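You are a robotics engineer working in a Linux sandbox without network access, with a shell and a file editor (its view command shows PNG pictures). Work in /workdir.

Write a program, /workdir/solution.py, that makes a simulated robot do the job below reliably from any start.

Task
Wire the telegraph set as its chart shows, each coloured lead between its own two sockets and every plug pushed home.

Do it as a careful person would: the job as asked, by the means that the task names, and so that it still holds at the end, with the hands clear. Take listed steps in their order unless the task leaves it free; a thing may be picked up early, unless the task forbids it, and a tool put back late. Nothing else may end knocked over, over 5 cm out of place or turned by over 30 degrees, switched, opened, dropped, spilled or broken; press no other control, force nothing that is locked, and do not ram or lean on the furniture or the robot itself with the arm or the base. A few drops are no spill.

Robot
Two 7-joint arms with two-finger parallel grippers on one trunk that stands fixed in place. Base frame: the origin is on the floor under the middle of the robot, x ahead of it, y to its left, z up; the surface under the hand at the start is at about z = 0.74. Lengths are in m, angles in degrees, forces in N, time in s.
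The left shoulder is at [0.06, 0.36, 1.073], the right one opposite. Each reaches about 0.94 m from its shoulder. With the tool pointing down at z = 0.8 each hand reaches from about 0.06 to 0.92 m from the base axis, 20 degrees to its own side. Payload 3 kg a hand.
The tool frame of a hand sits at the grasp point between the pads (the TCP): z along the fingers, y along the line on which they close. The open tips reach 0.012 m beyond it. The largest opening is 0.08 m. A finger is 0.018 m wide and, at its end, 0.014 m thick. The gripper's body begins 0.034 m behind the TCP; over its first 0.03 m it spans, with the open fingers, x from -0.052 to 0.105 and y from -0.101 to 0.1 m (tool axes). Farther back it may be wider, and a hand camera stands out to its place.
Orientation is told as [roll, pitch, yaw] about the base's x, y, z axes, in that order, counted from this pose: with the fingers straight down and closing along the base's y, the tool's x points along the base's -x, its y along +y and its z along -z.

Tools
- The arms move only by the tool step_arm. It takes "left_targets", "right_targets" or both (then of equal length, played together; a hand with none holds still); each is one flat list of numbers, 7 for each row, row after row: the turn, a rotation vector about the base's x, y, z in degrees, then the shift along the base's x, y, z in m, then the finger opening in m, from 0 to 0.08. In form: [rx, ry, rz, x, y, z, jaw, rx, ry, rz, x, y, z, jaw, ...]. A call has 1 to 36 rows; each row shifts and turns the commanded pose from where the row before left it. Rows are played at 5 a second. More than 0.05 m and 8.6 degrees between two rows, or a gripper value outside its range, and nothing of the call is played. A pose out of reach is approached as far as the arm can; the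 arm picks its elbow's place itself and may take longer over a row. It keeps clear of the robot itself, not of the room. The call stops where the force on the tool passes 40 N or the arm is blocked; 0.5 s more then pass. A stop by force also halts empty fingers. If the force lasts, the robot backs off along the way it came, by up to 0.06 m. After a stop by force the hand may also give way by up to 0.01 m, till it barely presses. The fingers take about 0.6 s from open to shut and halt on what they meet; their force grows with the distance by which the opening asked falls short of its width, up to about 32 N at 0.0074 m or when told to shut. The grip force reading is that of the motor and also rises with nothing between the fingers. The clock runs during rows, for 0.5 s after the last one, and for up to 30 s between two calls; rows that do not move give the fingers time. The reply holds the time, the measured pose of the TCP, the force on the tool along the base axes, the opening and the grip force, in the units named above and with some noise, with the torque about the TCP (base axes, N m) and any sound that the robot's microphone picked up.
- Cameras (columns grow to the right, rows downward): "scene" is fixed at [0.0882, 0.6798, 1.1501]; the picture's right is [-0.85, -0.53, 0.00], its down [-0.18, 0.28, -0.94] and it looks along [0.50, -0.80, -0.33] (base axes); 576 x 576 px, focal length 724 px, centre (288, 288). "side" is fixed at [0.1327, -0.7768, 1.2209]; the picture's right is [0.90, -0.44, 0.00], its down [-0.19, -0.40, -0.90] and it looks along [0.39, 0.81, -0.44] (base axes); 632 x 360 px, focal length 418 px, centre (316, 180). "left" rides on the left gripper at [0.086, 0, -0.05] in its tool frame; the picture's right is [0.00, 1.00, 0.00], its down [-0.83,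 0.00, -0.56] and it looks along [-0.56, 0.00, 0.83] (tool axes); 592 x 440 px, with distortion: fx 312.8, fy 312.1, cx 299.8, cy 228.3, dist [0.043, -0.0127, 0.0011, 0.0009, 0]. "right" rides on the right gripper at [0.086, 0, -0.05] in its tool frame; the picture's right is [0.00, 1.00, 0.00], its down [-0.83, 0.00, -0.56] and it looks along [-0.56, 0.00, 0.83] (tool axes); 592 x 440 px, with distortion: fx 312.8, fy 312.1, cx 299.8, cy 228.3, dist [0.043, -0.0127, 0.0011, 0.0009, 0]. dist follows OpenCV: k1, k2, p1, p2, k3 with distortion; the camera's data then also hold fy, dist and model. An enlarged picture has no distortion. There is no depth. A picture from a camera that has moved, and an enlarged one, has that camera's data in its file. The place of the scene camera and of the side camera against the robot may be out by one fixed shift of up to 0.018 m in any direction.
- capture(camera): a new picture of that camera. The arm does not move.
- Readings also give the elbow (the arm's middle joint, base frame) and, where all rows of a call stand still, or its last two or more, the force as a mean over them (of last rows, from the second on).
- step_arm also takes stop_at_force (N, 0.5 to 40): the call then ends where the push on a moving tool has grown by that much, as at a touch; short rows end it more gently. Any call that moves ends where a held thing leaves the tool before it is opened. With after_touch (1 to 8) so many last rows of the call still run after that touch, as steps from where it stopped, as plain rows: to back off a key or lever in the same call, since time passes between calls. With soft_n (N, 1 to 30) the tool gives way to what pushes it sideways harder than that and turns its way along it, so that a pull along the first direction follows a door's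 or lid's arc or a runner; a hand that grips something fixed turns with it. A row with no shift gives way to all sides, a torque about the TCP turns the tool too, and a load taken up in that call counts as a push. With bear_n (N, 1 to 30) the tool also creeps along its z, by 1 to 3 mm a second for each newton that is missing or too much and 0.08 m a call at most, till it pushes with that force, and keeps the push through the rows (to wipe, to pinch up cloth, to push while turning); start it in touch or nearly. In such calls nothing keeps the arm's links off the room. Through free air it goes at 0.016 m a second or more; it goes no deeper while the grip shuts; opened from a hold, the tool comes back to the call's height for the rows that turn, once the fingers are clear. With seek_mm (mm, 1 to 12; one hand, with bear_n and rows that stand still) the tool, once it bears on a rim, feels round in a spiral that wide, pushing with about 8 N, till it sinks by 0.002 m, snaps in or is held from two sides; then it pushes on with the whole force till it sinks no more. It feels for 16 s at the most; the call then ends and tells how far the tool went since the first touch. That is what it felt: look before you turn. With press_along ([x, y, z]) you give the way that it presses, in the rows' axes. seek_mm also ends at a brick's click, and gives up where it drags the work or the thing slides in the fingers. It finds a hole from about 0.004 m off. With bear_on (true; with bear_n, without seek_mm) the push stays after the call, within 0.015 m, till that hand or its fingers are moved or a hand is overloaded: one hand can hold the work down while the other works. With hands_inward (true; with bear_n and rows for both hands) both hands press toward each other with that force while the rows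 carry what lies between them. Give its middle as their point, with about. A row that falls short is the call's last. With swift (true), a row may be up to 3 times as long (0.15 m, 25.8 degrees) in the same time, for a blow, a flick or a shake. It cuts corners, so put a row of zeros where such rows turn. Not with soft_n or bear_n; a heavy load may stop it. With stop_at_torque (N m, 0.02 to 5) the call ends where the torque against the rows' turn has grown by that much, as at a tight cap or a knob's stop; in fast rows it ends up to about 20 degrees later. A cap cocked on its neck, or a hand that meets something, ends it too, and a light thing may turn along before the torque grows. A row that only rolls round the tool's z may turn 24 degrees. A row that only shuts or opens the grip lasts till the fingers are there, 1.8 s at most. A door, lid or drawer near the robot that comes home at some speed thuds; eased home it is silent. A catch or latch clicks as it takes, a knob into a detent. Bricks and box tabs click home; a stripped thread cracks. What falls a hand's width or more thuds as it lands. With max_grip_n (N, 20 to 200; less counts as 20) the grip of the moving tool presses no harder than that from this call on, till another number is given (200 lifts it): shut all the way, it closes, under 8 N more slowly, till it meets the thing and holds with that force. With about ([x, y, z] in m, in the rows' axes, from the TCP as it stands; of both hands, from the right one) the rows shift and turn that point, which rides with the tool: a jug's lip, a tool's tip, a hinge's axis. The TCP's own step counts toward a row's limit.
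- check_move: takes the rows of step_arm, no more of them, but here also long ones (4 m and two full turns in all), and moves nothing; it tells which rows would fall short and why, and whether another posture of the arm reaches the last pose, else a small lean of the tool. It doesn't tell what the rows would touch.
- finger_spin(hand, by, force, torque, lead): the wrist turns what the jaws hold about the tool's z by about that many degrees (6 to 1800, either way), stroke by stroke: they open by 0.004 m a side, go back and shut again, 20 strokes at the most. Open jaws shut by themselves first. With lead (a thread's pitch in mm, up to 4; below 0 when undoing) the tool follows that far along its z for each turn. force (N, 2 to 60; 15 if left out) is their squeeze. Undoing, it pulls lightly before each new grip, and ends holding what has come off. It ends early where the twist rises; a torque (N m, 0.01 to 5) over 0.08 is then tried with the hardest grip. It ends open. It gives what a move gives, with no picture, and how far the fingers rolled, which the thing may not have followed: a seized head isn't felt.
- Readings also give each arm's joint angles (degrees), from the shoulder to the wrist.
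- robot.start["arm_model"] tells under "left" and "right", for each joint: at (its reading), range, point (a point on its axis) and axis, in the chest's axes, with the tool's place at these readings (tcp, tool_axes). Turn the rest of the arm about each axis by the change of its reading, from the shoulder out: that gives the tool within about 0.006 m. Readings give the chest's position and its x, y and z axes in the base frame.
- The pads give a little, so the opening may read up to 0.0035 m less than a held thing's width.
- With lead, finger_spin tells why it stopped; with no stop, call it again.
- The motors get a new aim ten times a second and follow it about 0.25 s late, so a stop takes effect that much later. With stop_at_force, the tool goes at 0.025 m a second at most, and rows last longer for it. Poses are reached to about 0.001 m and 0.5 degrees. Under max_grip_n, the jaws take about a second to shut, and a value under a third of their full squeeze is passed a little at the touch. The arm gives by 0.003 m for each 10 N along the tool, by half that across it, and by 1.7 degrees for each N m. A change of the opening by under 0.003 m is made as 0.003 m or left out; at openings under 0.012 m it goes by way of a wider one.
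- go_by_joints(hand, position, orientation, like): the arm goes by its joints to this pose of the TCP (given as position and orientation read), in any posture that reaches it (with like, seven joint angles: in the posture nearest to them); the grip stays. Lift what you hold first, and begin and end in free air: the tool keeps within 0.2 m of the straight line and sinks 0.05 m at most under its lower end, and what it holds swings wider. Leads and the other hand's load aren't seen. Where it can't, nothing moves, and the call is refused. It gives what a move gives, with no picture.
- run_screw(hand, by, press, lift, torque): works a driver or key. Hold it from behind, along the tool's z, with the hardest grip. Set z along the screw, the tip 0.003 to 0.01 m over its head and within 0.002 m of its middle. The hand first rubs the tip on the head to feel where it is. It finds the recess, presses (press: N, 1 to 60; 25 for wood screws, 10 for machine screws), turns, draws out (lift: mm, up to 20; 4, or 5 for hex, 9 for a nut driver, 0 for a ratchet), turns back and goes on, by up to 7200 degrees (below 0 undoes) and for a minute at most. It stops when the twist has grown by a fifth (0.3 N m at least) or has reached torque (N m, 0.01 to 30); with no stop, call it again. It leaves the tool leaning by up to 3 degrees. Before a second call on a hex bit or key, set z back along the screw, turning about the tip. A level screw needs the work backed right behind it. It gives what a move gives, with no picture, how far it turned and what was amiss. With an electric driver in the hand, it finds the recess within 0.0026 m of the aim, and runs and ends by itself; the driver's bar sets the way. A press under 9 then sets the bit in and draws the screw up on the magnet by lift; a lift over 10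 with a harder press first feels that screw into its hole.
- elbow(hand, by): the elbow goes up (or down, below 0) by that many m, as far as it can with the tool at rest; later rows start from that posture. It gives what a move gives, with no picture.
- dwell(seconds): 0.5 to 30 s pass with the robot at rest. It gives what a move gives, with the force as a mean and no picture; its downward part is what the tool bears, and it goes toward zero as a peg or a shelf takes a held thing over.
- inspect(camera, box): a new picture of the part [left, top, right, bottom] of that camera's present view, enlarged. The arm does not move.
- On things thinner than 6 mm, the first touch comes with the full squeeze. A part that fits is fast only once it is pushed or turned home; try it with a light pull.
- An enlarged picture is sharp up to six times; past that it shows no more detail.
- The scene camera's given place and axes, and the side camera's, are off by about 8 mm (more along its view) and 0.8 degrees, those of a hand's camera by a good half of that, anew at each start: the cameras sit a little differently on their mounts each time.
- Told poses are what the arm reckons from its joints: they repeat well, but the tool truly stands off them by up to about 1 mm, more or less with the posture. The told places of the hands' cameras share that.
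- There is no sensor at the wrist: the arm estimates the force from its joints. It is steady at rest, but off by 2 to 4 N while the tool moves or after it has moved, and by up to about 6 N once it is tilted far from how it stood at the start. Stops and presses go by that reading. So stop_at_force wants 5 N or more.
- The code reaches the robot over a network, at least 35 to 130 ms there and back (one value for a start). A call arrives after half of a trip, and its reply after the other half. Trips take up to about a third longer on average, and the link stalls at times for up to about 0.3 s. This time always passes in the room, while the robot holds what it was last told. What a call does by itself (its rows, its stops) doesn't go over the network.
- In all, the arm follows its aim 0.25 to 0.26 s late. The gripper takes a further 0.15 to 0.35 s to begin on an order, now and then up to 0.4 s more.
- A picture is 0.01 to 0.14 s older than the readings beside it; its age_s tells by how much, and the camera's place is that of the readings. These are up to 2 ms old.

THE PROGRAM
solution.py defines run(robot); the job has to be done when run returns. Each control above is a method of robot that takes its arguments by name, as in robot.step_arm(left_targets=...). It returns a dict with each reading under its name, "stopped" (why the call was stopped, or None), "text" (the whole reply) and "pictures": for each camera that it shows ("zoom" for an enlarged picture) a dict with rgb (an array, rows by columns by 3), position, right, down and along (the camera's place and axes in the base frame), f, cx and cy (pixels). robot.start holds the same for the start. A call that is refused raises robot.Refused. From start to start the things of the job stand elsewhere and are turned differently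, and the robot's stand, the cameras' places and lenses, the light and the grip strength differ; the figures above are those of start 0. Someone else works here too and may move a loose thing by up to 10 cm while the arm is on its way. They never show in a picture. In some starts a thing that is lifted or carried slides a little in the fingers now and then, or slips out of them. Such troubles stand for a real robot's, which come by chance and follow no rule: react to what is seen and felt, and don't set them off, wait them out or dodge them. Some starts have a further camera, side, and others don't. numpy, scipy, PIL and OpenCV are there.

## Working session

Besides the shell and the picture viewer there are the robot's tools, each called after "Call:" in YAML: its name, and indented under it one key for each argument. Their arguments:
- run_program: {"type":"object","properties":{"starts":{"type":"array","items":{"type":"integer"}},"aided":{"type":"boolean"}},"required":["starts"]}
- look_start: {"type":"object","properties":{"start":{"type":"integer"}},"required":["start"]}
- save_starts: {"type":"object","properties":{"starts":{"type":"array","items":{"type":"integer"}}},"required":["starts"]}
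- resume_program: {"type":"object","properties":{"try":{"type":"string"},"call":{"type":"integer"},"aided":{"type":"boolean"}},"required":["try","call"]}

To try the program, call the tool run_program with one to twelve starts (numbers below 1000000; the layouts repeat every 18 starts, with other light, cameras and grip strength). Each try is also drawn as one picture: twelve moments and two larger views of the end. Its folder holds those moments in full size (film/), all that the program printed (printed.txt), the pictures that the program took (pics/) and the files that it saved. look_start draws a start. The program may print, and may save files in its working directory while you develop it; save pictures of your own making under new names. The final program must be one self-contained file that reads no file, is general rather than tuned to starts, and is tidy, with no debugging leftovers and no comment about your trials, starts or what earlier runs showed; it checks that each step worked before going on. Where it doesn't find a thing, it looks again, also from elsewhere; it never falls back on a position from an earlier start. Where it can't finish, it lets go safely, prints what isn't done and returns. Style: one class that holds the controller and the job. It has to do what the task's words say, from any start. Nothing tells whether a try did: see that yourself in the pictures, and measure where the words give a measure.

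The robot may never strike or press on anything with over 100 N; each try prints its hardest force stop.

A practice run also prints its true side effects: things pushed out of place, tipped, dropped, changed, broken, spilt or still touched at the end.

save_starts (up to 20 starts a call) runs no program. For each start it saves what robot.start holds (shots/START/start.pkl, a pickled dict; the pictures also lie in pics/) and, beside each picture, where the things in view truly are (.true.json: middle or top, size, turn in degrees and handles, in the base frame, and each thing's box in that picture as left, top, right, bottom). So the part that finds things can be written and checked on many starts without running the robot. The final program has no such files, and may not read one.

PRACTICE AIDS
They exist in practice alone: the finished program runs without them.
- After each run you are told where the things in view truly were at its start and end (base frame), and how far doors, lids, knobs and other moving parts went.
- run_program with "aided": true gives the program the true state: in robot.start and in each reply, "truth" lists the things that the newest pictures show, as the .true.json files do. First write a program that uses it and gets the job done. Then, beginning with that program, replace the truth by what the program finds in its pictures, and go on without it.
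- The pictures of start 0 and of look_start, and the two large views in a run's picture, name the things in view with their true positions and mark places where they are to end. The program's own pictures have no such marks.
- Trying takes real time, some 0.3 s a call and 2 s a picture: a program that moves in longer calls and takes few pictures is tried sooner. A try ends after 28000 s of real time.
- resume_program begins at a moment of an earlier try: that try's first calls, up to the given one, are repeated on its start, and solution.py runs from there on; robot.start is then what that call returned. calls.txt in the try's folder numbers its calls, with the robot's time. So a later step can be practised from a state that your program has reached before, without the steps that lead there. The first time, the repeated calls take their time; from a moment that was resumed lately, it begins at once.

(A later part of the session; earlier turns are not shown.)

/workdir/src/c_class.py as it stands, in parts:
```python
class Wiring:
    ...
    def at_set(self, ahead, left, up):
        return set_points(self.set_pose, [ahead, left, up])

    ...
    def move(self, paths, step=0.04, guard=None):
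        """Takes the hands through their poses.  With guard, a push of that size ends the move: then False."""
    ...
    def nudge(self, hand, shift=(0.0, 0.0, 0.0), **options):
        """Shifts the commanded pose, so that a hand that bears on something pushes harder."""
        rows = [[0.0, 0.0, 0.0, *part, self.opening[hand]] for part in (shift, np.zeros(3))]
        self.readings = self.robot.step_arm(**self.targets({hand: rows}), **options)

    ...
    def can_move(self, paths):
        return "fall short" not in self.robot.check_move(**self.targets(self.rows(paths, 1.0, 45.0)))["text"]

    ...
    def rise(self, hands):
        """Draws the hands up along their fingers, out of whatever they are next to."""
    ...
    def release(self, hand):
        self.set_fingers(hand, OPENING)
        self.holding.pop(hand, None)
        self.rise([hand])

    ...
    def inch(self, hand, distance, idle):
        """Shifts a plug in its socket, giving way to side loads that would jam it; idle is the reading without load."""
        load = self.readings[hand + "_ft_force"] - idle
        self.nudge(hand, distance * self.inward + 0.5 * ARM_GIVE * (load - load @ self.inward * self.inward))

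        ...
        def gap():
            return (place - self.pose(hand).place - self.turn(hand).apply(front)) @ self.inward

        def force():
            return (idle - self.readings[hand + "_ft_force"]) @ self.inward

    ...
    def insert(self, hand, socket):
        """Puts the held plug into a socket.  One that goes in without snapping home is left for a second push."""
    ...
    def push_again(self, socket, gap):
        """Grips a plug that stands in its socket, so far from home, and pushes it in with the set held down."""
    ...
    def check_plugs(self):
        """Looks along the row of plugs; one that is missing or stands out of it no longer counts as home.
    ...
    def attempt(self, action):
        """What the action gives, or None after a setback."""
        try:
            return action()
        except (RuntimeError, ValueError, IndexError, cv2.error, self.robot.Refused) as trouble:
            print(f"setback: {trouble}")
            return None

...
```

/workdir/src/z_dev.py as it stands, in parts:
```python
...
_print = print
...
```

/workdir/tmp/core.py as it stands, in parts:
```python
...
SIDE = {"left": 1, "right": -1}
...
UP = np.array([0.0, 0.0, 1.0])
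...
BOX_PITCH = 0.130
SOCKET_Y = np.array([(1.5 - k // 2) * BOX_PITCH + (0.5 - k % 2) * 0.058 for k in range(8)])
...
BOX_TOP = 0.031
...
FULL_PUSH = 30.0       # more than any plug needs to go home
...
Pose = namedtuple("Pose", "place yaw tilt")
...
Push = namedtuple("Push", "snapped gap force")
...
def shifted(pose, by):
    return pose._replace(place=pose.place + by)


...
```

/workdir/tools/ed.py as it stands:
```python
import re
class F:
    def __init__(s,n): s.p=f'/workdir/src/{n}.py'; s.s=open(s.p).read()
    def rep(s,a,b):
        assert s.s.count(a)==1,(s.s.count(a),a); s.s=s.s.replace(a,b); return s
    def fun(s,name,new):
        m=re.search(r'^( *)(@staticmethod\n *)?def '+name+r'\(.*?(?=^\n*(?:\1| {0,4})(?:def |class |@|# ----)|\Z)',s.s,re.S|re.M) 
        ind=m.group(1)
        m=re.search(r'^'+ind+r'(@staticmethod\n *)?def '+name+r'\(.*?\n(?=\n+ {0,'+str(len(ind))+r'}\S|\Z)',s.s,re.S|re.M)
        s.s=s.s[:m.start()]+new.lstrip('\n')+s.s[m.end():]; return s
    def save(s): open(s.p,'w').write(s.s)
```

```bash
cd /workdir && grep -v "inspect\|^== " runs/045_start210/trace.txt | sed -e 's/{.stop_at_force.: /{/; s/the force on the tool changed.*//' | cut -c1-250 | awk 'NR<=100'
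```

```text
> check_plugs ()
      #2 t774.4  l [0.5852, 0.1255, 0.9576] [0.2, 24.4, -0.3] F[0.6, 1.3, -2.9] o0.0259 r [0.583, -0.1551, 0.9567] [0.2, 24.4, -0.2] F[1.8, 1.0, -1.8] o0.0256 
< plug_gaps {0:0.001315 1:-0.001176 2:-0.0005892 3:-0.0004423 4:-0.001156 5:-0.001165 6:-0.0006847 7:2.783e-06} 0.4s
< check_plugs {0:0.002 1:0.002 6:0.002 7:0.002} 0.4s
> push_again (0, 0.002)
      #5 t777.8  l [0.5498, 0.2087, 0.9194] [-0.3, -11.7, -0.5] F[-0.2, 2.0, -0.6] o0.0259 r [0.4385, -0.0693, 0.9181] [-0.2, -11.9, -0.3] F[1.4, -1.8, -2.6] o0.0256 
      #6 t784.3 {10} l [0.5691, 0.2107, 0.7799] [0.0, -12.3, -0.4] F[-1.5, 2.6, 0.3] o0.0259 
      #7 t785.1 {10} l [0.5695, 0.2082, 0.7809] [0.2, -11.9, -0.5] F[-2.6, 2.9, -0.7] o0.0259 
      #8 t786.5  l [0.5693, 0.2102, 0.7808] [0.3, -11.9, -0.2] F[-2.5, 5.6, -1.1] o0.0128 
> hold_set (right, 0)
      #10 t788.8  r [0.6011, -0.0816, 0.8254] [0.0, -38.1, -0.1] F[0.7, -0.5, -1.6] o0.0256 
      #11 t791.3 {6} r [0.6007, -0.0816, 0.8195] [0.0, -38.0, -0.6] F[0.8, 1.9, -2.0] o0.0256 stopped in row 9 (right hand): 
      #12 t792.4 {'bear_n': 26, 'bear_on': True} r [0.6007, -0.0815, 0.8194] [-0.1, -38.4, -0.6] F[-2.0, -2.1, 22.4] o0.0259 
      #13 t793.4  l [0.5693, 0.2102, 0.7809] [0.3, -11.8, -0.3] F[-4.4, 1.6, -1.1] o0.0128 r [0.6007, -0.0815, 0.8194] [-0.1, -38.5, -0.6] F[-2.4, -2.8, 27.0] o0.0259 
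      #14 t794.4  l [0.5693, 0.2101, 0.7809] [0.3, -11.7, -0.2] F[-10.3, 3.6, -0.1] o0.0128 r [0.6007, -0.0815, 0.8194] [-0.1, -38.5, -0.6] F[-2.1, -2.6, 26.6] o0.0259 
      #15 t795.5  l [0.5694, 0.2102, 0.781] [0.3, -11.6, -0.2] F[-14.5, 3.1, 0.7] o0.0128 r [0.6007, -0.0815, 0.8194] [-0.1, -38.6, -0.6] F[-2.0, -2.6, 26.4] o0.0259 
      #16 t796.5  l [0.5702, 0.2101, 0.7811] [0.3, -11.6, -0.3] F[-16.2, 2.7, 0.7] o0.0128 r [0.6007, -0.0815, 0.8194] [-0.1, -38.6, -0.6] F[-1.8, -2.5, 26.3] o0.0259 
      #17 t797.5  l [0.5722, 0.2103, 0.781] [0.4, -11.6, -0.2] F[-16.1, 3.9, 0.8] o0.0128 r [0.6007, -0.0815, 0.8194] [-0.1, -38.6, -0.6] F[-1.8, -2.6, 26.4] o0.0259  heard: snap
      #18 t798.6  l [0.5723, 0.2103, 0.781] [0.3, -11.5, -0.3] F[-19.0, 3.4, 1.4] o0.0128 r [0.6007, -0.0815, 0.8194] [-0.1, -38.6, -0.6] F[-1.8, -2.5, 26.3] o0.0259 
      #19 t799.6  l [0.5723, 0.2104, 0.7809] [0.3, -11.7, -0.4] F[-5.4, 2.5, -0.9] o0.0128 r [0.6007, -0.0815, 0.8194] [-0.1, -38.5, -0.6] F[-2.4, -2.9, 27.0] o0.0259 
< push_home (True, -0.0008616, 16.01) 0.0s
      #20 t801.1  r [0.569, -0.0816, 0.8961] [0.1, -38.0, -0.8] F[-0.2, -0.8, -1.3] o0.0256 
      #21 t802.9  l [0.5723, 0.2104, 0.7809] [0.3, -11.7, -0.4] F[-2.1, 2.8, -0.9] o0.0259 
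      #22 t804.6  l [0.5628, 0.2106, 0.9189] [0.2, -11.9, -0.3] F[-0.9, 0.2, 1.2] o0.0259 
> check_plugs ()
      #24 t807.3  l [0.5862, 0.1248, 0.9569] [-0.3, 24.4, -0.5] F[0.7, 2.5, -1.4] o0.0259 r [0.584, -0.1554, 0.9565] [0.5, 24.3, 0.0] F[2.3, -0.9, -1.3] o0.0256 
< plug_gaps {0:-0.0007347 1:-0.0005058 2:6.372e-05 3:-8.478e-05 4:-0.0005956 5:-0.0004177 6:9.668e-05 7:0.0008489} 0.4s
< check_plugs {1:0.002 6:0.002 7:0.002} 0.4s
> push_again (1, 0.002)
      #27 t809.6  l [0.5495, 0.1521, 0.9189] [0.0, -12.2, -0.2] F[1.5, 0.5, 0.7] o0.0259 r [0.437, -0.1265, 0.9176] [-0.2, -12.3, -1.0] F[2.5, -0.6, 0.0] o0.0256 
      #28 t816.0 {10} l [0.5686, 0.1518, 0.78] [0.1, -12.1, -0.8] F[-1.2, 0.8, 0.0] o0.0259 
      #29 t816.8 {10} l [0.5705, 0.1509, 0.7809] [0.1, -12.1, -0.7] F[-1.5, 0.3, 0.0] o0.0259 
      #30 t818.2  l [0.5707, 0.1527, 0.7808] [-0.3, -11.8, -0.5] F[-1.5, 2.6, 0.7] o0.0126 
> hold_set (right, 1)
      #32 t820.4  r [0.6004, -0.1395, 0.8244] [-0.2, -37.9, -0.5] F[0.2, 0.6, -1.4] o0.0256 
      #33 t823.2 {6} r [0.6003, -0.1398, 0.8176] [-0.2, -37.9, -0.5] F[2.0, 1.9, -1.2] o0.0256 stopped in row 11 (right hand): 
      #34 t824.2 {'bear_n': 26, 'bear_on': True} r [0.6003, -0.1397, 0.8175] [-0.1, -38.2, -0.4] F[-1.3, -1.0, 22.3] o0.0259 
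      #35 t825.3  l [0.5707, 0.1527, 0.7811] [-0.3, -11.8, -0.4] F[-2.4, 1.5, 0.8] o0.0126 r [0.6003, -0.1397, 0.8175] [-0.2, -38.3, -0.4] F[-1.5, -1.6, 27.3] o0.0259 
      #36 t826.3  l [0.5707, 0.1527, 0.7811] [-0.2, -11.6, -0.4] F[-9.6, 2.6, 1.6] o0.0126 r [0.6003, -0.1397, 0.8175] [-0.2, -38.3, -0.4] F[-1.0, -1.5, 26.8] o0.0259 
      #37 t827.4  l [0.5707, 0.1527, 0.7812] [-0.2, -11.5, -0.4] F[-13.5, 2.1, 2.3] o0.0126 r [0.6003, -0.1397, 0.8175] [-0.2, -38.3, -0.4] F[-0.8, -1.4, 26.6] o0.0259 
      #38 t828.4  l [0.5709, 0.1527, 0.7811] [-0.2, -11.5, -0.5] F[-17.3, 1.8, 2.8] o0.0126 r [0.6003, -0.1397, 0.8175] [-0.2, -38.3, -0.4] F[-0.5, -1.5, 26.6] o0.0259 
      #39 t829.4  l [0.5709, 0.1528, 0.7811] [-0.2, -11.4, -0.5] F[-21.6, 1.5, 3.7] o0.0126 r [0.6003, -0.1397, 0.8175] [-0.2, -38.3, -0.4] F[-0.3, -1.3, 26.3] o0.0259 
      #40 t830.5  l [0.571, 0.1528, 0.7811] [-0.3, -11.2, -0.6] F[-25.1, 1.1, 2.2] o0.0126 r [0.6003, -0.1397, 0.8175] [-0.2, -38.3, -0.4] F[-0.2, -1.3, 26.2] o0.0259 
      #41 t831.5  l [0.5726, 0.1529, 0.7811] [-0.3, -11.0, -0.6] F[-27.7, 2.7, 2.3] o0.0126 r [0.6005, -0.1395, 0.8175] [-0.2, -38.4, -0.4] F[0.3, -1.0, 26.1] o0.0259 
      #42 t832.6  l [0.5726, 0.1529, 0.7811] [-0.3, -11.0, -0.7] F[-29.6, 1.0, 2.7] o0.0126 r [0.6005, -0.1395, 0.8175] [-0.2, -38.4, -0.4] F[0.4, -1.1, 26.1] o0.0259 
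      #43 t833.6  l [0.5726, 0.1529, 0.7811] [-0.3, -11.4, -0.6] F[-5.0, -1.5, -3.2] o0.0126 r [0.6005, -0.1395, 0.8175] [-0.2, -38.3, -0.4] F[-1.1, -1.3, 27.3] o0.0259 
< push_home (False, 0.0002125, 30.71) 0.0s
      #44 t835.0  r [0.5689, -0.1391, 0.8965] [0.1, -38.0, -0.3] F[0.5, -0.2, -1.5] o0.0256 
      #45 t836.9  l [0.5726, 0.153, 0.7811] [-0.3, -11.5, -0.6] F[-1.4, 0.2, -0.1] o0.0256 
      #46 t838.5  l [0.5637, 0.1546, 0.9192] [0.0, -11.9, -0.3] F[-0.1, 1.3, -2.6] o0.0256 
> check_plugs ()
      #48 t842.0  l [0.5872, 0.1246, 0.957] [0.2, 24.2, -0.4] F[2.0, 0.4, -2.5] o0.0256 r [0.5841, -0.1562, 0.9555] [0.3, 24.4, -0.6] F[1.2, -0.7, -2.0] o0.0256 
< plug_gaps {0:-0.000844 1:-0.0009678 2:-0.0001297 3:-0.0003368 4:0.0002333 5:0.0002696 6:0.0008734 7:0.001747} 0.4s
< check_plugs {6:0.002 7:0.002} 0.4s
> push_again (6, 0.002)
      #51 t845.2  l [0.4415, 0.1017, 0.9191] [-0.3, -11.9, -1.0] F[-1.0, 0.6, 1.0] o0.0256 r [0.5445, -0.1793, 0.9202] [0.1, -12.0, -1.0] F[0.1, -0.2, -0.5] o0.0256 
      #52 t851.7 {10} r [0.5655, -0.1805, 0.7781] [-0.2, -12.0, -0.9] F[-0.6, 1.0, 0.6] o0.0256 
      #53 t852.6 {10} r [0.5657, -0.1804, 0.7781] [-0.2, -12.0, -0.9] F[-0.3, 0.8, -1.1] o0.0256 
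      #54 t854.0  r [0.5652, -0.1798, 0.7789] [-0.2, -12.0, -0.4] F[0.1, 0.6, 0.3] o0.0128 
> hold_set (left, 6)
      #56 t856.2  l [0.6023, 0.109, 0.8256] [0.2, -38.1, -0.7] F[-3.1, -0.7, -0.1] o0.0256 
      #57 t859.1 {6} l [0.6022, 0.1088, 0.8186] [0.2, -38.1, -0.8] F[-2.1, -0.8, -0.1] o0.0256 stopped in row 12 (left hand): 
      #58 t860.2 {'bear_n': 26, 'bear_on': True} l [0.6022, 0.1086, 0.8185] [0.0, -38.5, -0.6] F[-6.8, 0.8, 23.1] o0.0257 
      #59 t861.2  l [0.6021, 0.1086, 0.8185] [0.0, -38.6, -0.5] F[-8.1, 1.7, 27.9] o0.0257 r [0.5652, -0.1797, 0.7792] [-0.2, -11.9, -0.5] F[-2.2, 0.2, -0.7] o0.0128 
      #60 t862.3  l [0.6021, 0.1086, 0.8185] [0.0, -38.6, -0.5] F[-7.1, 1.0, 27.3] o0.0257 r [0.5653, -0.1798, 0.7792] [-0.2, -11.8, -0.3] F[-7.0, 1.1, -0.3] o0.0128 
      #61 t863.3  l [0.6021, 0.1086, 0.8185] [0.0, -38.6, -0.5] F[-6.7, 1.3, 27.1] o0.0257 r [0.5653, -0.1797, 0.7792] [-0.2, -11.7, -0.4] F[-11.5, 0.2, 1.4] o0.0128 
      #62 t864.4  l [0.6021, 0.1086, 0.8185] [0.0, -38.6, -0.5] F[-6.6, 1.1, 27.1] o0.0257 r [0.5656, -0.1796, 0.7793] [-0.2, -11.6, -0.4] F[-15.5, -0.5, 1.4] o0.0128 
      #63 t865.4  l [0.6021, 0.1086, 0.8185] [0.0, -38.6, -0.5] F[-6.2, 1.1, 26.6] o0.0257 r [0.5657, -0.1796, 0.7793] [-0.2, -11.5, -0.4] F[-20.7, 0.6, 2.7] o0.0128 
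      #64 t866.4  l [0.6021, 0.1086, 0.8185] [0.0, -38.6, -0.5] F[-6.1, 1.0, 26.6] o0.0257 r [0.5657, -0.1795, 0.7793] [-0.2, -11.4, -0.4] F[-22.4, 1.4, 1.0] o0.0128 
      #65 t867.5  l [0.6021, 0.1086, 0.8185] [0.0, -38.7, -0.5] F[-5.9, 1.0, 26.5] o0.0257 r [0.5661, -0.1795, 0.7791] [-0.3, -11.2, -0.4] F[-26.4, 0.2, 1.9] o0.0128 
      #66 t868.5  l [0.6025, 0.1084, 0.8185] [0.0, -38.7, -0.5] F[-5.2, 0.9, 26.6] o0.0253 r [0.5683, -0.1798, 0.779] [-0.2, -11.2, -0.3] F[-23.8, 0.5, -1.3] o0.0128 
      #67 t869.5  l [0.6028, 0.1085, 0.8186] [0.0, -38.7, -0.5] F[-4.2, 0.2, 26.6] o0.0255 r [0.5708, -0.1799, 0.779] [-0.2, -11.2, -0.2] F[-21.0, -0.4, -1.8] o0.0128 
      #68 t870.6  l [0.6028, 0.1085, 0.8186] [0.0, -38.7, -0.5] F[-5.4, 0.6, 27.3] o0.0255 r [0.5708, -0.1799, 0.779] [-0.2, -11.5, -0.3] F[-2.5, -0.1, -6.0] o0.0128 
< push_home (False, -0.003497, 22.98) 0.0s
      #69 t872.1  l [0.5711, 0.1091, 0.896] [0.1, -38.0, -0.8] F[-0.6, 0.6, -2.4] o0.0256 
      #70 t874.0  r [0.5708, -0.1799, 0.779] [-0.2, -11.5, -0.3] F[0.6, -0.5, -1.6] o0.0259 
      #71 t875.6  r [0.5633, -0.1809, 0.9202] [-0.1, -12.2, -0.4] F[1.2, 2.2, -2.2] o0.0259 
> check_plugs ()
      #73 t878.4  l [0.5872, 0.1255, 0.9571] [-0.3, 24.4, -1.3] F[-0.2, -0.8, -0.6] o0.0256 r [0.5824, -0.1554, 0.9557] [0.1, 24.4, -0.9] F[1.5, 1.7, -0.1] o0.0259 
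< plug_gaps {0:8.524e-05 1:-0.0008155 2:-0.001009 3:-0.001781 4:-0.002193 5:-0.002839 6:-0.003141 7:-0.002978} 0.4s
< check_plugs {6:0.002 7:0.002} 0.4s
> push_again (6, 0.002)
      #76 t880.7  l [0.4423, 0.0999, 0.9196] [0.0, -12.4, 0.0] F[0.8, 1.9, 0.7] o0.0256 r [0.5493, -0.1811, 0.9181] [0.2, -12.1, -0.5] F[0.0, -0.4, -0.6] o0.0259 
      #77 t887.1 {10} r [0.5686, -0.1797, 0.7791] [-0.2, -11.8, -0.4] F[-1.2, 2.5, -0.7] o0.0259 
      #78 t888.0 {10} r [0.5682, -0.1806, 0.7791] [-0.1, -11.8, -0.4] F[-1.3, 2.3, -0.5] o0.0259 
      #79 t889.4  r [0.5679, -0.1803, 0.7789] [0.3, -12.0, -0.4] F[-3.0, 3.6, -1.0] o0.0128 
> hold_set (left, 6)
      #81 t891.6  l [0.6039, 0.1088, 0.8267] [-0.1, -38.0, -0.7] F[-0.9, -0.1, 1.0] o0.0256 
      #82 t894.6 {6} l [0.6034, 0.1081, 0.8187] [-0.1, -38.0, -0.2] F[-0.7, 1.6, -0.5] o0.0256 stopped in row 12 (left hand): 
      #83 t895.7 {'bear_n': 26, 'bear_on': True} l [0.6036, 0.108, 0.8187] [0.0, -38.4, -0.1] F[-3.3, 3.6, 23.9] o0.0255 
      #84 t896.7  l [0.6035, 0.108, 0.8187] [0.0, -38.4, -0.1] F[-2.6, 3.7, 26.1] o0.0255 r [0.5679, -0.1802, 0.7791] [0.3, -11.9, -0.5] F[-5.7, 2.2, -0.7] o0.0128 
      #85 t897.8  l [0.6035, 0.108, 0.8187] [0.0, -38.4, -0.1] F[-3.2, 3.8, 25.9] o0.0255 r [0.568, -0.1803, 0.7791] [0.3, -11.8, -0.4] F[-10.3, 3.5, -0.3] o0.0128 
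      #86 t898.9  l [0.6035, 0.108, 0.8187] [0.0, -38.4, -0.1] F[-3.0, 3.9, 25.6] o0.0255 r [0.568, -0.1802, 0.7791] [0.3, -11.8, -0.4] F[-14.7, 2.6, 0.5] o0.0128 
      #87 t899.9  l [0.6035, 0.108, 0.8187] [0.0, -38.5, -0.1] F[-2.7, 3.7, 25.3] o0.0255 r [0.568, -0.1802, 0.7791] [0.3, -11.7, -0.3] F[-19.8, 3.9, 1.6] o0.0128 
      #88 t900.9  l [0.6035, 0.108, 0.8187] [0.0, -38.5, -0.1] F[-2.6, 3.8, 25.4] o0.0255 r [0.5681, -0.1802, 0.7791] [0.3, -11.5, -0.4] F[-23.1, 3.1, 0.3] o0.0128 
      #89 t902.0  l [0.6035, 0.108, 0.8187] [0.0, -38.5, -0.1] F[-2.4, 3.7, 25.1] o0.0255 r [0.5681, -0.1801, 0.7791] [0.3, -11.4, -0.3] F[-25.4, 3.8, 0.9] o0.0128 
      #90 t903.0  l [0.6037, 0.1078, 0.8187] [0.0, -38.5, -0.1] F[-2.3, 3.4, 24.7] o0.0255 r [0.57, -0.1804, 0.7786] [0.3, -11.2, -0.3] F[-25.0, 2.8, 2.2] o0.0128 
      #91 t904.1  l [0.6037, 0.1078, 0.8187] [0.0, -38.5, -0.1] F[-2.4, 3.4, 25.1] o0.0255 r [0.57, -0.1804, 0.7786] [0.3, -11.2, -0.3] F[-25.8, 3.9, 0.4] o0.0128 
      #92 t905.1  l [0.6041, 0.1076, 0.8186] [0.0, -38.5, 0.0] F[-1.2, 2.5, 24.7] o0.0255 r [0.5734, -0.1808, 0.7786] [0.3, -11.2, -0.2] F[-22.6, 4.8, 0.6] o0.0128 
      #93 t906.1  l [0.6041, 0.1076, 0.8186] [0.0, -38.5, 0.0] F[-1.8, 1.1, 25.5] o0.0255 r [0.5734, -0.1808, 0.7785] [0.3, -11.4, -0.2] F[-4.7, 7.1, -3.6] o0.0128 
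```

```bash
cd /workdir && grep -n "push_again\|< push_home\|PRINT\|passed its" runs/045_start210/trace.txt | cut -c1-330; n=$(grep -n "passed its" runs/045_start210/trace.txt | head -1 | cut -d: -f1); sed -n "$((n-8)),$((n+8))p" runs/045_start210/trace.txt | cut -c1-230
```

```text
8:> push_again (0, 0.002)
24:< push_home (True, -0.0008616, 16.01) 0.0s
35:> push_again (1, 0.002)
53:< push_home (False, 0.0002125, 30.71) 0.0s
64:> push_again (6, 0.002)
83:< push_home (False, -0.003497, 22.98) 0.0s
94:> push_again (6, 0.002)
113:< push_home (False, -0.003399, 21.2) 0.0s
124:> push_again (6, 0.002)
144:< push_home (False, -0.004019, 26.9) 0.0s
155:> push_again (6, 0.002)
175:< push_home (False, -0.004273, 26.81) 0.0s
186:> push_again (7, 0.002)
192:      #158 t1000.4  l [0.6014, 0.0513, 0.8394] [0.0, -37.9, 1.1] F[-0.5, 0.8, 1.2] o0.0256 stopped in row 7 (left hand): the force on the tool passed its limit at 40 N (the readings are from after the stop); the commanded pose is now the measured one stops so far: 1, the hardest at 40 N
194:! push_again RuntimeError('the arm was stopped on its way')
195:PRINT setback: the arm was stopped on its way
210:> push_again (7, 0.002)
229:< push_home (False, -0.003183, 21.45) 0.0s
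240:> push_again (7, 0.002)
260:< push_home (False, -0.003798, 24.73) 0.0s
271:> push_again (7, 0.002)
290:< push_home (False, -0.003256, 22.21) 0.0s
303:PRINT not done; no plug is known to be home in: SOUNDER 1, SOUNDER 2
< plug_gaps {0:5.479e-05 1:-0.0008264 2:-0.001178 3:-0.00218 4:-0.002516 5:-0.003156 6:-0.003624 7:-0.003518} 0.4s
< check_plugs {6:0.002 7:0.002} 0.4s
> push_again (7, 0.002)
      #153 t989.2  l [0.4469, 0.0386, 0.9185] [0.0, -12.3, 1.3] F[0.1, 1.2, -0.5] o0.0256 r [0.5601, -0.2392, 0.919] [0.0, -12.1, 1.3] F[0.7, 2.0, -1.7] o0.0259 
      #154 t995.7 {'stop_at_force': 10} r [0.582, -0.2395, 0.7782] [0.1, -12.0, 1.3] F[0.1, 1.2, -1.0] o0.0259 
      #155 t996.5 {'stop_at_force': 10} r [0.5802, -0.2384, 0.7779] [0.1, -12.0, 0.8] F[2.0, 1.4, -1.0] o0.0259 
      #156 t998.0  r [0.58, -0.239, 0.7781] [0.1, -12.0, 0.7] F[0.9, -0.2, -1.5] o0.0126 
> hold_set (left, 7)
      #158 t1000.4  l [0.6014, 0.0513, 0.8394] [0.0, -37.9, 1.1] F[-0.5, 0.8, 1.2] o0.0256 stopped in row 7 (left hand): the force on the tool passed its limit at 40 N (the readings are from after the stop); the commanded pose is 
! hold_set RuntimeError('the arm was stopped on its way')
! push_again RuntimeError('the arm was stopped on its way')
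PRINT setback: the arm was stopped on its way
      #159 t1001.4  l [0.6015, 0.0512, 0.8399] [0.0, -37.9, 1.2] F[0.1, 0.9, 1.6] o0.0256  stops so far: 1, the hardest at 40 N
      #160 t1002.6  l [0.5701, 0.0512, 0.9082] [0.0, -37.9, 1.2] F[0.9, 2.2, -1.1] o0.0256  stops so far: 1, the hardest at 40 N
      #161 t1003.9  r [0.5801, -0.2392, 0.7781] [0.1, -12.0, 0.8] F[1.1, 1.8, -2.2] o0.0256  stops so far: 1, the hardest at 40 N
      #162 t1005.5  r [0.5697, -0.2392, 0.9181] [0.0, -12.0, 0.8] F[0.7, -0.6, -2.6] o0.0256  stops so far: 1, the hardest at 40 N
      #164 t1008.4  l [0.4189, 0.3992, 0.9989] [0.1, 0.0, -0.5] F[-0.3, 0.2, -0.7] o0.0256 r [0.4195, -0.4004, 0.9994] [0.1, -0.2, -0.3] F[0.1, 3.1, -0.7] o0.0256  stops so far: 1, the hardest at 40 N
```

```bash
cd /workdir && cat > tmp/x_scan.py <<'EOF'
def experiment(job, rec):
    job.opening["left"] = 0.0
    for left in (0.02, 0.01, 0.0, -0.01):
        line = []
        for tilt in (20, 28, 38, 45):
            pose = Pose(job.at_set(0.012, left, BOX_TOP + 0.016), job.set_yaw, tilt)
            back = -0.06 * job.inward + 0.03 * UP
            a = job.can_move({"right": [shifted(pose, back + [0, -0.07, 0]), shifted(pose, back), pose]})
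            b = job.can_move({"right": [shifted(pose, back), pose]})
            c = job.can_move({"right": [shifted(pose, [-0.03, -0.07, 0.01]), shifted(pose, [-0.03, 0, 0.01]), pose]})
            line.append(f"{tilt}:{int(a)}{int(b)}{int(c)}")
        _print(left, *line)
EOF
UNSEATED=0 python3 tools/build.py full 042_start210:488 tmp/x_scan.py
```

```text
state [ 0.5883 -0.0146  0.7724 -0.4049  0.3119] {0, 1, 2, 3, 4, 5, 6, 7} {1, 2, 3, 4, 5, 6, 7}
```

Call:
resume_program:
  try: "043_start210"
  call: 496

```text
start 210: the program ran to its end; ended at 793 s after 48 calls; force stops 0; side effects: tg green a is still touched; picture: runs/046_start210/film.png
truly, at the start (base frame, m): red lead middle [0.537, -0.038, 0.743]; red plug middle [0.555, 0.199, 0.747], turned -4.0 degrees; red plug middle [0.518, -0.276, 0.747], turned 176.0 degrees; yellow lead middle [0.464, -0.139, 0.743]; yellow plug middle [0.515, 0.09, 0.747], turned -23.0 degrees; yellow plug middle [0.457, -0.376, 0.747], turned -179.0 degrees; blue lead middle [0.446, -0.003, 0.743]; blue plug middle [0.454, 0.235, 0.747], turned -1.0 degrees; blue plug middle [0.437, -0.241, 0.747], turned 178.0 degrees; green lead middle [0.361, -0.072, 0.743]; green plug middle [0.368, 0.166, 0.747], turned -2.0 degrees; green plug middle [0.352, -0.31, 0.747], turned 178.0 degrees; wiring chart middle [0.872, -0.076, 0.873], turned -89.0 degrees; telegraph set middle [0.651, -0.015, 0.813], turned -91.0 degrees; lens tube middle [0.605, 0.465, 0.8], turned -90.0 degrees; swivel mirror middle [0.494, 0.465, 0.784], turned -75.0 degrees
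truly, at the end (base frame, m): red lead middle [0.456, 0.115, 0.752]; red plug middle [0.578, 0.08, 0.774], turned -90.0 degrees; red plug middle [0.58, 0.152, 0.774], turned -91.0 degrees; yellow lead middle [0.458, -0.08, 0.755]; yellow plug middle [0.578, 0.022, 0.774], turned 93.0 degrees; yellow plug middle [0.576, -0.18, 0.774], turned 86.0 degrees; blue lead middle [0.453, -0.184, 0.754]; blue plug middle [0.577, -0.108, 0.774], turned -91.0 degrees; blue plug middle [0.575, -0.238, 0.774], turned -90.0 degrees; green lead middle [0.467, 0.086, 0.757]; green plug middle [0.577, 0.21, 0.774], turned -90.0 degrees; green plug middle [0.578, -0.05, 0.774], turned -91.0 degrees; telegraph set middle [0.652, -0.015, 0.813], turned -91.0 degrees; optics block middle [0.55, 0.465, 0.757], turned -90.0 degrees; swivel mirror middle [0.494, 0.465, 0.784], turned -75.0 degrees; knurled nut middle [0.405, 0.42, 0.747], turned -90.0 degrees
0.02 20:000 28:000 38:000 45:000
0.01 20:000 28:000 38:000 45:001
0.0 20:001 28:001 38:000 45:001
-0.01 20:001 28:001 38:001 45:001
steps:
```

```bash
cd /workdir && cat > tmp/e6.py <<'EOF'
import sys; sys.path.insert(0,'/workdir/tools')
from ed import F
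c=F('c_class')
c.fun("hold_set",'''
    def hold_set(self, hand):
        """Presses the set down by the bare front of its top, at the middle if the other hand leaves room there.

        Gives the poses by which the hand gets away again.
        """
        for left in (0.012, BOX_PITCH):
            course = [Pose(self.at_set(ahead, (left + aside) * SIDE[hand], BOX_TOP + 0.022), self.set_yaw, 38.0)
                      for ahead, aside in ((-0.025, 0.08), (-0.025, 0.0), (0.014, 0.0))]
            if self.can_move({hand: course}):
                pressed = shifted(course[-1], -0.014 * UP)
                if self.move({hand: course}, guard=10) and not self.move({hand: [pressed]}, step=0.001, guard=6):
                    for pull in (0.0, 0.003):
                        self.nudge(hand, -pull * self.inward, bear_n=28, bear_on=True, press_along=(-UP).tolist())
                return course[1::-1]
        return [self.pose(hand)]
''')
c.rep('''        self.hold_set(helper, socket)
''','''        way_back = self.hold_set(helper)
''')
c.rep('''        self.rise([helper])
        self.release(hand)
''','''        self.nudge(helper, 0.018 * UP)
        self.move({helper: way_back})
        self.release(hand)
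        self.rise([helper])
''')
c.save()
EOF
python3 tmp/e6.py; cat > tmp/x_hold.py <<'EOF'
def experiment(job, rec):
    job.check_plugs()
    for socket in (0, 7, 6, 2):
        job.attempt(lambda: job.push_again(socket, 0.002 if socket == 0 else 0.0))
        job.check_plugs()
EOF
UNSEATED=0 python3 tools/build.py full 042_start210:488 tmp/x_hold.py
```

```text
state [ 0.5883 -0.0146  0.7724 -0.4049  0.3119] {0, 1, 2, 3, 4, 5, 6, 7} {1, 2, 3, 4, 5, 6, 7}
```

Call:
resume_program:
  try: "042_start210"
  call: 488

```text
start 210: the program ran to its end; ended at 960 s after 108 calls; force stops 0; side effects: none; picture: runs/047_start210/film.png
truly, at the start (base frame, m): red lead middle [0.537, -0.038, 0.743]; red plug middle [0.555, 0.199, 0.747], turned -4.0 degrees; red plug middle [0.518, -0.276, 0.747], turned 176.0 degrees; yellow lead middle [0.464, -0.139, 0.743]; yellow plug middle [0.515, 0.09, 0.747], turned -23.0 degrees; yellow plug middle [0.457, -0.376, 0.747], turned -179.0 degrees; blue lead middle [0.446, -0.003, 0.743]; blue plug middle [0.454, 0.235, 0.747], turned -1.0 degrees; blue plug middle [0.437, -0.241, 0.747], turned 178.0 degrees; green lead middle [0.361, -0.072, 0.743]; green plug middle [0.368, 0.166, 0.747], turned -2.0 degrees; green plug middle [0.352, -0.31, 0.747], turned 178.0 degrees; wiring chart middle [0.872, -0.076, 0.873], turned -89.0 degrees; telegraph set middle [0.651, -0.015, 0.813], turned -91.0 degrees; lens tube middle [0.605, 0.465, 0.8], turned -90.0 degrees; swivel mirror middle [0.494, 0.465, 0.784], turned -75.0 degrees
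truly, at the end (base frame, m): red lead middle [0.458, 0.114, 0.752]; red plug middle [0.581, 0.079, 0.774], turned -90.0 degrees; red plug middle [0.581, 0.151, 0.774], turned -90.0 degrees; yellow lead middle [0.463, -0.08, 0.755]; yellow plug middle [0.581, 0.021, 0.774], turned 95.0 degrees; yellow plug middle [0.582, -0.181, 0.774], turned 86.0 degrees; blue lead middle [0.458, -0.183, 0.754]; blue plug middle [0.581, -0.109, 0.774], turned -90.0 degrees; blue plug middle [0.582, -0.239, 0.774], turned -90.0 degrees; green lead middle [0.471, 0.085, 0.757]; green plug middle [0.58, 0.209, 0.774], turned -90.0 degrees; green plug middle [0.581, -0.051, 0.774], turned -90.0 degrees; telegraph set middle [0.655, -0.015, 0.813], turned -90.0 degrees; wiring chart middle [0.872, -0.076, 0.873], turned -89.0 degrees; lens tube middle [0.605, 0.465, 0.8], turned -90.0 degrees; new wheel middle [0.53, -0.485, 0.772], turned -90.0 degrees
steps: push_again push_again push_again push_again
```

```bash
cd /workdir && grep -v "inspect\|^== \|check_plugs\|24\.[0-9], " runs/047_start210/trace.txt | sed -E -e 's/\{.stop_at_force.: /{/; s/the force on the tool changed.*//; s/\] \[[-0-9., ]*\] F/] F/g; s/ o0\.[0-9]*//g; s/ t[0-9.]+ / /; s/^ +//; s/\{.bear_n.*True\}/BEAR/' | cut -c1-170
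```

```text
< plug_gaps {0:0.001315 1:-0.001176 2:-0.0005892 3:-0.0004423 4:-0.001369 5:-0.001172 6:-0.0006523 7:4.933e-06} 0.4s
> push_again (0, 0.002)
#5  l [0.5504, 0.2085, 0.9189] F[0.6, 2.5, -0.8] r [0.4386, -0.0696, 0.9185] F[0.9, -1.1, -2.4] 
#6 {10} l [0.5686, 0.2101, 0.7805] F[-0.8, 2.6, 1.2] 
#7 {10} l [0.5702, 0.2095, 0.7806] F[-1.1, 3.0, -0.3] 
#8  l [0.5704, 0.2104, 0.7805] F[-1.1, 4.9, 0.0] 
> hold_set (right)
#10 {10} r [0.6018, -0.0264, 0.8251] F[-0.7, 0.8, -2.5] 
#11 {6} r [0.6019, -0.0261, 0.8197] F[-0.4, 1.7, -1.2] stopped in row 8 (right hand): 
#12 BEAR r [0.6018, -0.026, 0.8196] F[-1.6, -1.4, 24.1] 
#13 BEAR r [0.6017, -0.026, 0.8196] F[3.5, -0.3, 25.9] 
< hold_set (([ 0.5638 -0.0267  0.8253], -0.3984, 38), ([ 0.5633 -0.1067  0.8249], -0.3984, 38)) 0.0s
#14  l [0.5704, 0.2104, 0.7805] F[-3.5, 2.1, 0.0] r [0.6017, -0.026, 0.8196] F[3.4, -0.7, 28.1] 
#15  l [0.5704, 0.2103, 0.7806] F[-9.0, 4.5, 1.7] r [0.6017, -0.026, 0.8196] F[3.5, -0.5, 27.9] 
#16  l [0.5704, 0.2104, 0.7806] F[-13.1, 4.1, 2.7] r [0.6017, -0.026, 0.8196] F[3.8, -0.4, 27.6] 
#17  l [0.571, 0.2104, 0.7805] F[-15.2, 3.6, 2.8] r [0.6017, -0.026, 0.8196] F[4.0, -0.3, 27.5] 
#18  l [0.5725, 0.2105, 0.7807] F[-15.7, 3.8, 0.9] r [0.6017, -0.026, 0.8196] F[3.8, -0.6, 27.5]  heard: snap
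#19  l [0.5732, 0.2104, 0.7808] F[-16.6, 3.9, 1.1] r [0.6017, -0.026, 0.8196] F[3.9, -0.4, 27.5] 
#20  l [0.5732, 0.2104, 0.7807] F[-3.9, 2.6, 0.1] r [0.6017, -0.026, 0.8196] F[3.3, -0.8, 28.2] 
< push_home (True, -5.078e-05, 16.41) 0.0s
#21  r [0.5995, -0.0266, 0.825] F[0.9, 1.2, -1.6] 
#22  r [0.5636, -0.1069, 0.8248] F[1.9, 0.9, -1.4] 
#23  l [0.5732, 0.2105, 0.7807] F[-1.1, 2.8, 0.1] 
#24  l [0.5643, 0.2108, 0.9191] F[0.8, 0.8, -1.2] 
#25  r [0.5325, -0.106, 0.9081] F[1.1, -0.4, -3.2] 
< plug_gaps {0:-0.0002945 1:-0.0002253 2:0.0003118 3:0.000483 4:-0.0008941 5:-0.0008586 6:-0.0004529 7:0.0006614} 0.4s
> push_again (7, 0)
#30  l [0.4398, 0.0426, 0.9183] F[-0.4, 0.9, -1.3] r [0.5476, -0.2385, 0.9187] F[2.3, -0.7, -0.9] 
#31 {10} r [0.5688, -0.2378, 0.7789] F[0.7, 2.0, -0.5] 
#32 {10} r [0.5683, -0.2387, 0.7779] F[0.0, 3.0, -2.1] 
#33  r [0.5681, -0.238, 0.7781] F[-0.2, 5.0, -1.7] 
> hold_set (left)
#35 {10} l [0.6026, -0.0026, 0.8254] F[-2.4, -0.1, 0.6] 
#36 {6} l [0.6033, -0.0027, 0.8187] F[-0.1, 0.0, 1.5] stopped in row 11 (left hand): 
#37 BEAR l [0.6033, -0.003, 0.8186] F[-3.3, 4.1, 24.1] 
#38 BEAR l [0.6032, -0.0029, 0.8186] F[4.2, 2.5, 27.1] 
< hold_set (([ 0.5641 -0.0027  0.8255], -0.4495, 38), ([0.5647 0.0773 0.8259], -0.4495, 38)) 0.0s
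#39  l [0.6032, -0.0029, 0.8186] F[4.4, 2.4, 27.2] r [0.5681, -0.2379, 0.7782] F[-2.0, 3.8, -1.8] 
#40  l [0.6032, -0.0029, 0.8186] F[5.7, 3.4, 26.6] r [0.5681, -0.2378, 0.7782] F[-9.1, 2.7, -1.4] 
#41  l [0.6032, -0.0029, 0.8186] F[5.8, 3.4, 26.7] r [0.5681, -0.2378, 0.7782] F[-13.3, 1.5, -0.5] 
#42  l [0.6032, -0.0029, 0.8186] F[5.7, 3.4, 26.9] r [0.5681, -0.2378, 0.7782] F[-15.5, 1.9, -0.5] 
#43  l [0.6032, -0.0029, 0.8186] F[6.2, 3.3, 26.5] r [0.5693, -0.2376, 0.7784] F[-18.4, 2.3, -0.1] 
#44  l [0.6032, -0.0029, 0.8186] F[6.2, 3.4, 26.5] r [0.5693, -0.2375, 0.7784] F[-23.0, 0.8, 0.5] 
#45  l [0.6032, -0.0029, 0.8186] F[6.5, 3.3, 26.1] r [0.5694, -0.2376, 0.7784] F[-27.7, 2.1, -1.2] 
#46  l [0.6031, -0.003, 0.8186] F[5.7, 2.4, 27.7] r [0.5707, -0.2378, 0.7783] F[-26.6, 1.2, -0.6] 
#47  l [0.6032, -0.0031, 0.8186] F[5.5, 2.0, 28.0] r [0.5727, -0.238, 0.7783] F[-26.4, 1.3, -0.2] 
#48  l [0.6032, -0.0032, 0.8186] F[3.9, 2.5, 29.5] r [0.5726, -0.238, 0.7782] F[-2.8, 3.8, -4.8] 
< push_home (False, -0.004515, 27.89) 0.0s
#49  l [0.5997, -0.0031, 0.8228] F[0.0, 1.2, -0.7] 
#50  l [0.5647, 0.0777, 0.8255] F[-1.6, 0.2, 0.2] 
#51  r [0.5726, -0.238, 0.7782] F[-0.6, 1.3, -1.8] 
#52  r [0.5636, -0.2393, 0.9194] F[-0.4, 1.6, -3.8] 
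#53  l [0.5339, 0.0775, 0.9084] F[0.6, 1.0, 0.4] 
< plug_gaps {0:-0.0005684 1:-0.0005671 2:-0.0005346 3:-0.0005629 4:-0.001988 5:-0.00224 6:-0.001952 7:-0.002785} 0.4s
> push_again (6, 0)
#58  l [0.4411, 0.1002, 0.9191] F[-2.4, 0.8, -1.3] r [0.5515, -0.1809, 0.9194] F[1.6, -0.5, -0.6] 
#59 {10} r [0.5711, -0.1802, 0.7781] F[-1.9, 0.0, -0.6] 
#60 {10} r [0.571, -0.1804, 0.7782] F[-2.2, 0.1, -0.5] 
#61  r [0.5709, -0.1805, 0.7783] F[-2.0, 0.8, -0.5] 
> hold_set (left)
#63 {10} l [0.566, 0.019, 0.8254] F[-0.1, 0.6, -0.2] stopped in row 6 (left hand): 
< hold_set (([ 0.5656 -0.0028  0.8255], -0.1572, 38), ([0.5658 0.0772 0.8259], -0.1572, 38)) 0.0s
#64  r [0.5709, -0.1806, 0.7784] F[-2.3, 1.3, -2.2] 
#65  r [0.5709, -0.1805, 0.7784] F[-9.0, 0.2, -1.1] 
#66  r [0.5712, -0.1804, 0.7784] F[-12.8, -1.8, -0.6] 
#67  r [0.5712, -0.1804, 0.7784] F[-16.0, -1.4, 0.2] 
#68  r [0.5723, -0.1805, 0.7784] F[-17.1, 0.5, -2.1] 
#69  r [0.5735, -0.1807, 0.7782] F[-19.2, -1.7, -1.6] 
#70  r [0.5749, -0.1808, 0.7784] F[-18.7, -0.6, -1.3] 
#71  r [0.5749, -0.1808, 0.7783] F[-5.0, 1.8, -2.4] 
< push_home (False, -0.003928, 19.3) 0.0s
#72  l [0.5661, 0.0197, 0.843] F[-0.6, 0.8, -0.8] 
#73  l [0.5657, 0.0771, 0.827] F[0.4, 0.4, -0.6] 
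#74  r [0.5748, -0.181, 0.778] F[0.7, 1.2, -1.8] 
#75  r [0.5662, -0.1821, 0.9193] F[1.9, -1.1, -1.7] 
#76  l [0.5348, 0.0771, 0.9073] F[-1.6, -0.3, 0.9] 
< plug_gaps {0:1.138e-05 1:-0.0003277 2:-0.0004864 3:-0.0008567 4:-0.002579 5:-0.003092 6:-0.003362 7:-0.003889} 0.4s
> push_again (2, 0)
#81  l [0.5529, 0.0795, 0.9188] F[-0.3, -0.2, -0.2] r [0.4447, -0.2022, 0.919] F[0.8, 0.1, -0.5] 
#82 {10} l [0.5722, 0.0795, 0.7791] F[-0.9, 3.8, -0.9] 
#83 {10} l [0.5725, 0.0795, 0.7795] F[-2.6, 4.3, -2.5] 
#84  l [0.5729, 0.0794, 0.7797] F[-2.3, 4.3, -1.4] 
> hold_set (right)
check: right hand would fall short: row 2, 3 (row 2: the arm would meet the other arm; short by 0.055 m and 0.0 degrees; no clear posture
#87 {10} r [0.6062, -0.145, 0.8249] F[2.5, -0.4, -2.0] 
#88 {6} r [0.6071, -0.1446, 0.8195] F[0.9, -1.5, -1.1] stopped in row 8 (right hand): 
#89 BEAR r [0.6072, -0.1444, 0.8194] F[-1.3, -5.7, 25.3] 
#90 BEAR r [0.6071, -0.1444, 0.8194] F[6.4, -4.7, 27.4] 
< hold_set (([ 0.5682 -0.1451  0.8247], 0.3649, 38), ([ 0.5687 -0.2251  0.8243], 0.3649, 38)) 0.0s
#91  l [0.5728, 0.0793, 0.7799] F[-4.1, 1.6, -1.3] r [0.6071, -0.1444, 0.8194] F[6.7, -4.6, 27.1] 
#92  l [0.573, 0.0792, 0.7798] F[-9.6, 4.1, -0.6] r [0.6071, -0.1444, 0.8194] F[6.9, -4.7, 26.8] 
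#93  l [0.5734, 0.0793, 0.7798] F[-12.8, 4.1, 1.3] r [0.6071, -0.1444, 0.8194] F[7.2, -4.4, 26.5] 
#94  l [0.5734, 0.0794, 0.7799] F[-14.2, 2.7, 0.4] r [0.6071, -0.1444, 0.8194] F[7.1, -4.5, 26.6] 
#95  l [0.5736, 0.0794, 0.7798] F[-19.1, 3.4, -0.5] r [0.6071, -0.1444, 0.8194] F[7.0, -4.6, 26.7] 
#96  l [0.5736, 0.0794, 0.7798] F[-23.7, 3.7, 0.2] r [0.6071, -0.1444, 0.8194] F[7.4, -4.5, 26.2] 
#97  l [0.5737, 0.0795, 0.7798] F[-26.6, 3.3, 2.7] r [0.607, -0.1444, 0.8194] F[7.7, -4.4, 28.2] 
#98  l [0.5739, 0.0795, 0.7798] F[-30.3, 3.0, 1.6] r [0.607, -0.1444, 0.8194] F[8.5, -4.0, 27.4] 
#99  l [0.5739, 0.0795, 0.7798] F[-5.0, -1.8, -7.6] r [0.6071, -0.1444, 0.8194] F[4.6, -6.2, 31.7] 
< push_home (False, -0.0009276, 30.99) 0.0s
#100  r [0.6037, -0.1445, 0.8265] F[-0.5, 0.9, -1.9] 
#101  r [0.568, -0.2255, 0.8245] F[-1.4, 2.0, -2.4] 
#102  l [0.5739, 0.0795, 0.7798] F[-0.7, 1.7, -1.3] 
#103  l [0.5658, 0.0817, 0.9193] F[0.3, -0.3, 0.0] 
#104  r [0.5381, -0.2259, 0.9085] F[1.1, -0.2, -2.4] 
< plug_gaps {0:0.0002038 1:0.0003772 2:0.0006679 3:0.0009969 4:-0.0005103 5:-0.0004997 6:-0.0001387 7:-3.976e-05} 0.4s
```

```bash
cd /workdir && cat > tmp/e6.py <<'EOF'
import sys; sys.path.insert(0,'/workdir/tools')
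from ed import F
c=F('c_class')
c.fun("hold_set",'''
    def hold_set(self, hand, socket):
        """Presses the set down by the bare front of its top, as near to a socket as the hand there leaves room.

        Gives the poses by which the hand gets away again.
        """
        side = SIDE[hand]
        for out in (0.012, 0.012 + BOX_PITCH):
            course = [Pose(self.at_set(ahead, (out + aside) * side, BOX_TOP + 0.022), self.set_yaw, 38.0)
                      for ahead, aside in ((-0.025, 0.08), (-0.025, 0.0), (0.013, 0.0))]
            if out - side * SOCKET_Y[socket] > 0.23 and self.can_move({hand: course}):
                pressed = shifted(course[-1], -0.014 * UP)
                if self.move({hand: course}, guard=10) and not self.move({hand: [pressed]}, step=0.001, guard=6):
                    for pull in (0.0, 0.003):
                        self.nudge(hand, -pull * self.inward, bear_n=28, bear_on=True, press_along=(-UP).tolist())
                return [shifted(pose, 0.004 * UP) for pose in course[1::-1]]
        return [self.pose(hand)]
''')
c.rep("self.hold_set(helper)","self.hold_set(helper, socket)")
c.rep("self.nudge(helper, 0.018 * UP)","self.nudge(helper, 0.02 * UP)")
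c.rep('''        for _ in range(16):
            if "snap" in self.readings["text"] or gap() < -0.003 or force() > (FULL_PUSH if gap() < 0.009 else 16):
                break
            self.inch(hand, 0.0015, idle)
        push = Push("snap" in self.readings["text"], gap(), force())
''','''        hardest = 0.0
        for _ in range(16):
            if "snap" in self.readings["text"] or gap() < -0.003 or force() > (30 if gap() < 0.009 else 16):
                break
            self.inch(hand, 0.0015, idle)
            hardest = max(hardest, force())
        push = Push("snap" in self.readings["text"], gap(), hardest)
''')
c.rep("and the force that it took.","and the hardest force on the way.")
c.save()
F('a_head').rep("FULL_PUSH = 30.0 ","FULL_PUSH = 26.0 ").rep("MOST_PUSHES = 32, 4","MOST_PUSHES = 32, 3").save()
EOF
python3 tmp/e6.py; cat > tmp/x_hold.py <<'EOF'
def experiment(job, rec):
    job.check_plugs()
    for socket in (0, 6, 5, 1, 4):
        job.attempt(lambda: job.push_again(socket, 0.002 if socket == 0 else 0.0))
        job.check_plugs()
EOF
UNSEATED=0 python3 tools/build.py full 042_start210:488 tmp/x_hold.py
```

```text
state [ 0.5883 -0.0146  0.7724 -0.4049  0.3119] {0, 1, 2, 3, 4, 5, 6, 7} {1, 2, 3, 4, 5, 6, 7}
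```

Call:
resume_program:
  try: "042_start210"
  call: 488

```text
start 210: the program ran to its end; ended at 995 s after 132 calls; force stops 0; side effects: none; picture: runs/048_start210/film.png
truly, at the start (base frame, m): red lead middle [0.537, -0.038, 0.743]; red plug middle [0.555, 0.199, 0.747], turned -4.0 degrees; red plug middle [0.518, -0.276, 0.747], turned 176.0 degrees; yellow lead middle [0.464, -0.139, 0.743]; yellow plug middle [0.515, 0.09, 0.747], turned -23.0 degrees; yellow plug middle [0.457, -0.376, 0.747], turned -179.0 degrees; blue lead middle [0.446, -0.003, 0.743]; blue plug middle [0.454, 0.235, 0.747], turned -1.0 degrees; blue plug middle [0.437, -0.241, 0.747], turned 178.0 degrees; green lead middle [0.361, -0.072, 0.743]; green plug middle [0.368, 0.166, 0.747], turned -2.0 degrees; green plug middle [0.352, -0.31, 0.747], turned 178.0 degrees; wiring chart middle [0.872, -0.076, 0.873], turned -89.0 degrees; telegraph set middle [0.651, -0.015, 0.813], turned -91.0 degrees; lens tube middle [0.605, 0.465, 0.8], turned -90.0 degrees; swivel mirror middle [0.494, 0.465, 0.784], turned -75.0 degrees
truly, at the end (base frame, m): red lead middle [0.457, 0.114, 0.752]; red plug middle [0.58, 0.079, 0.774], turned -90.0 degrees; red plug middle [0.58, 0.151, 0.774], turned -90.0 degrees; yellow lead middle [0.461, -0.08, 0.755]; yellow plug middle [0.58, 0.022, 0.774], turned 94.0 degrees; yellow plug middle [0.58, -0.181, 0.774], turned 88.0 degrees; blue lead middle [0.456, -0.183, 0.754]; blue plug middle [0.58, -0.109, 0.774], turned -90.0 degrees; blue plug middle [0.579, -0.239, 0.774], turned -90.0 degrees; green lead middle [0.47, 0.086, 0.757]; green plug middle [0.58, 0.209, 0.774], turned -90.0 degrees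; green plug middle [0.58, -0.051, 0.774], turned -90.0 degrees; telegraph set middle [0.654, -0.015, 0.813], turned -90.0 degrees; wiring chart middle [0.872, -0.076, 0.873], turned -89.0 degrees; lens tube middle [0.605, 0.465, 0.8], turned -90.0 degrees; new wheel middle [0.53, -0.485, 0.772], turned -90.0 degrees
steps: push_again push_again push_again push_again push_again
```

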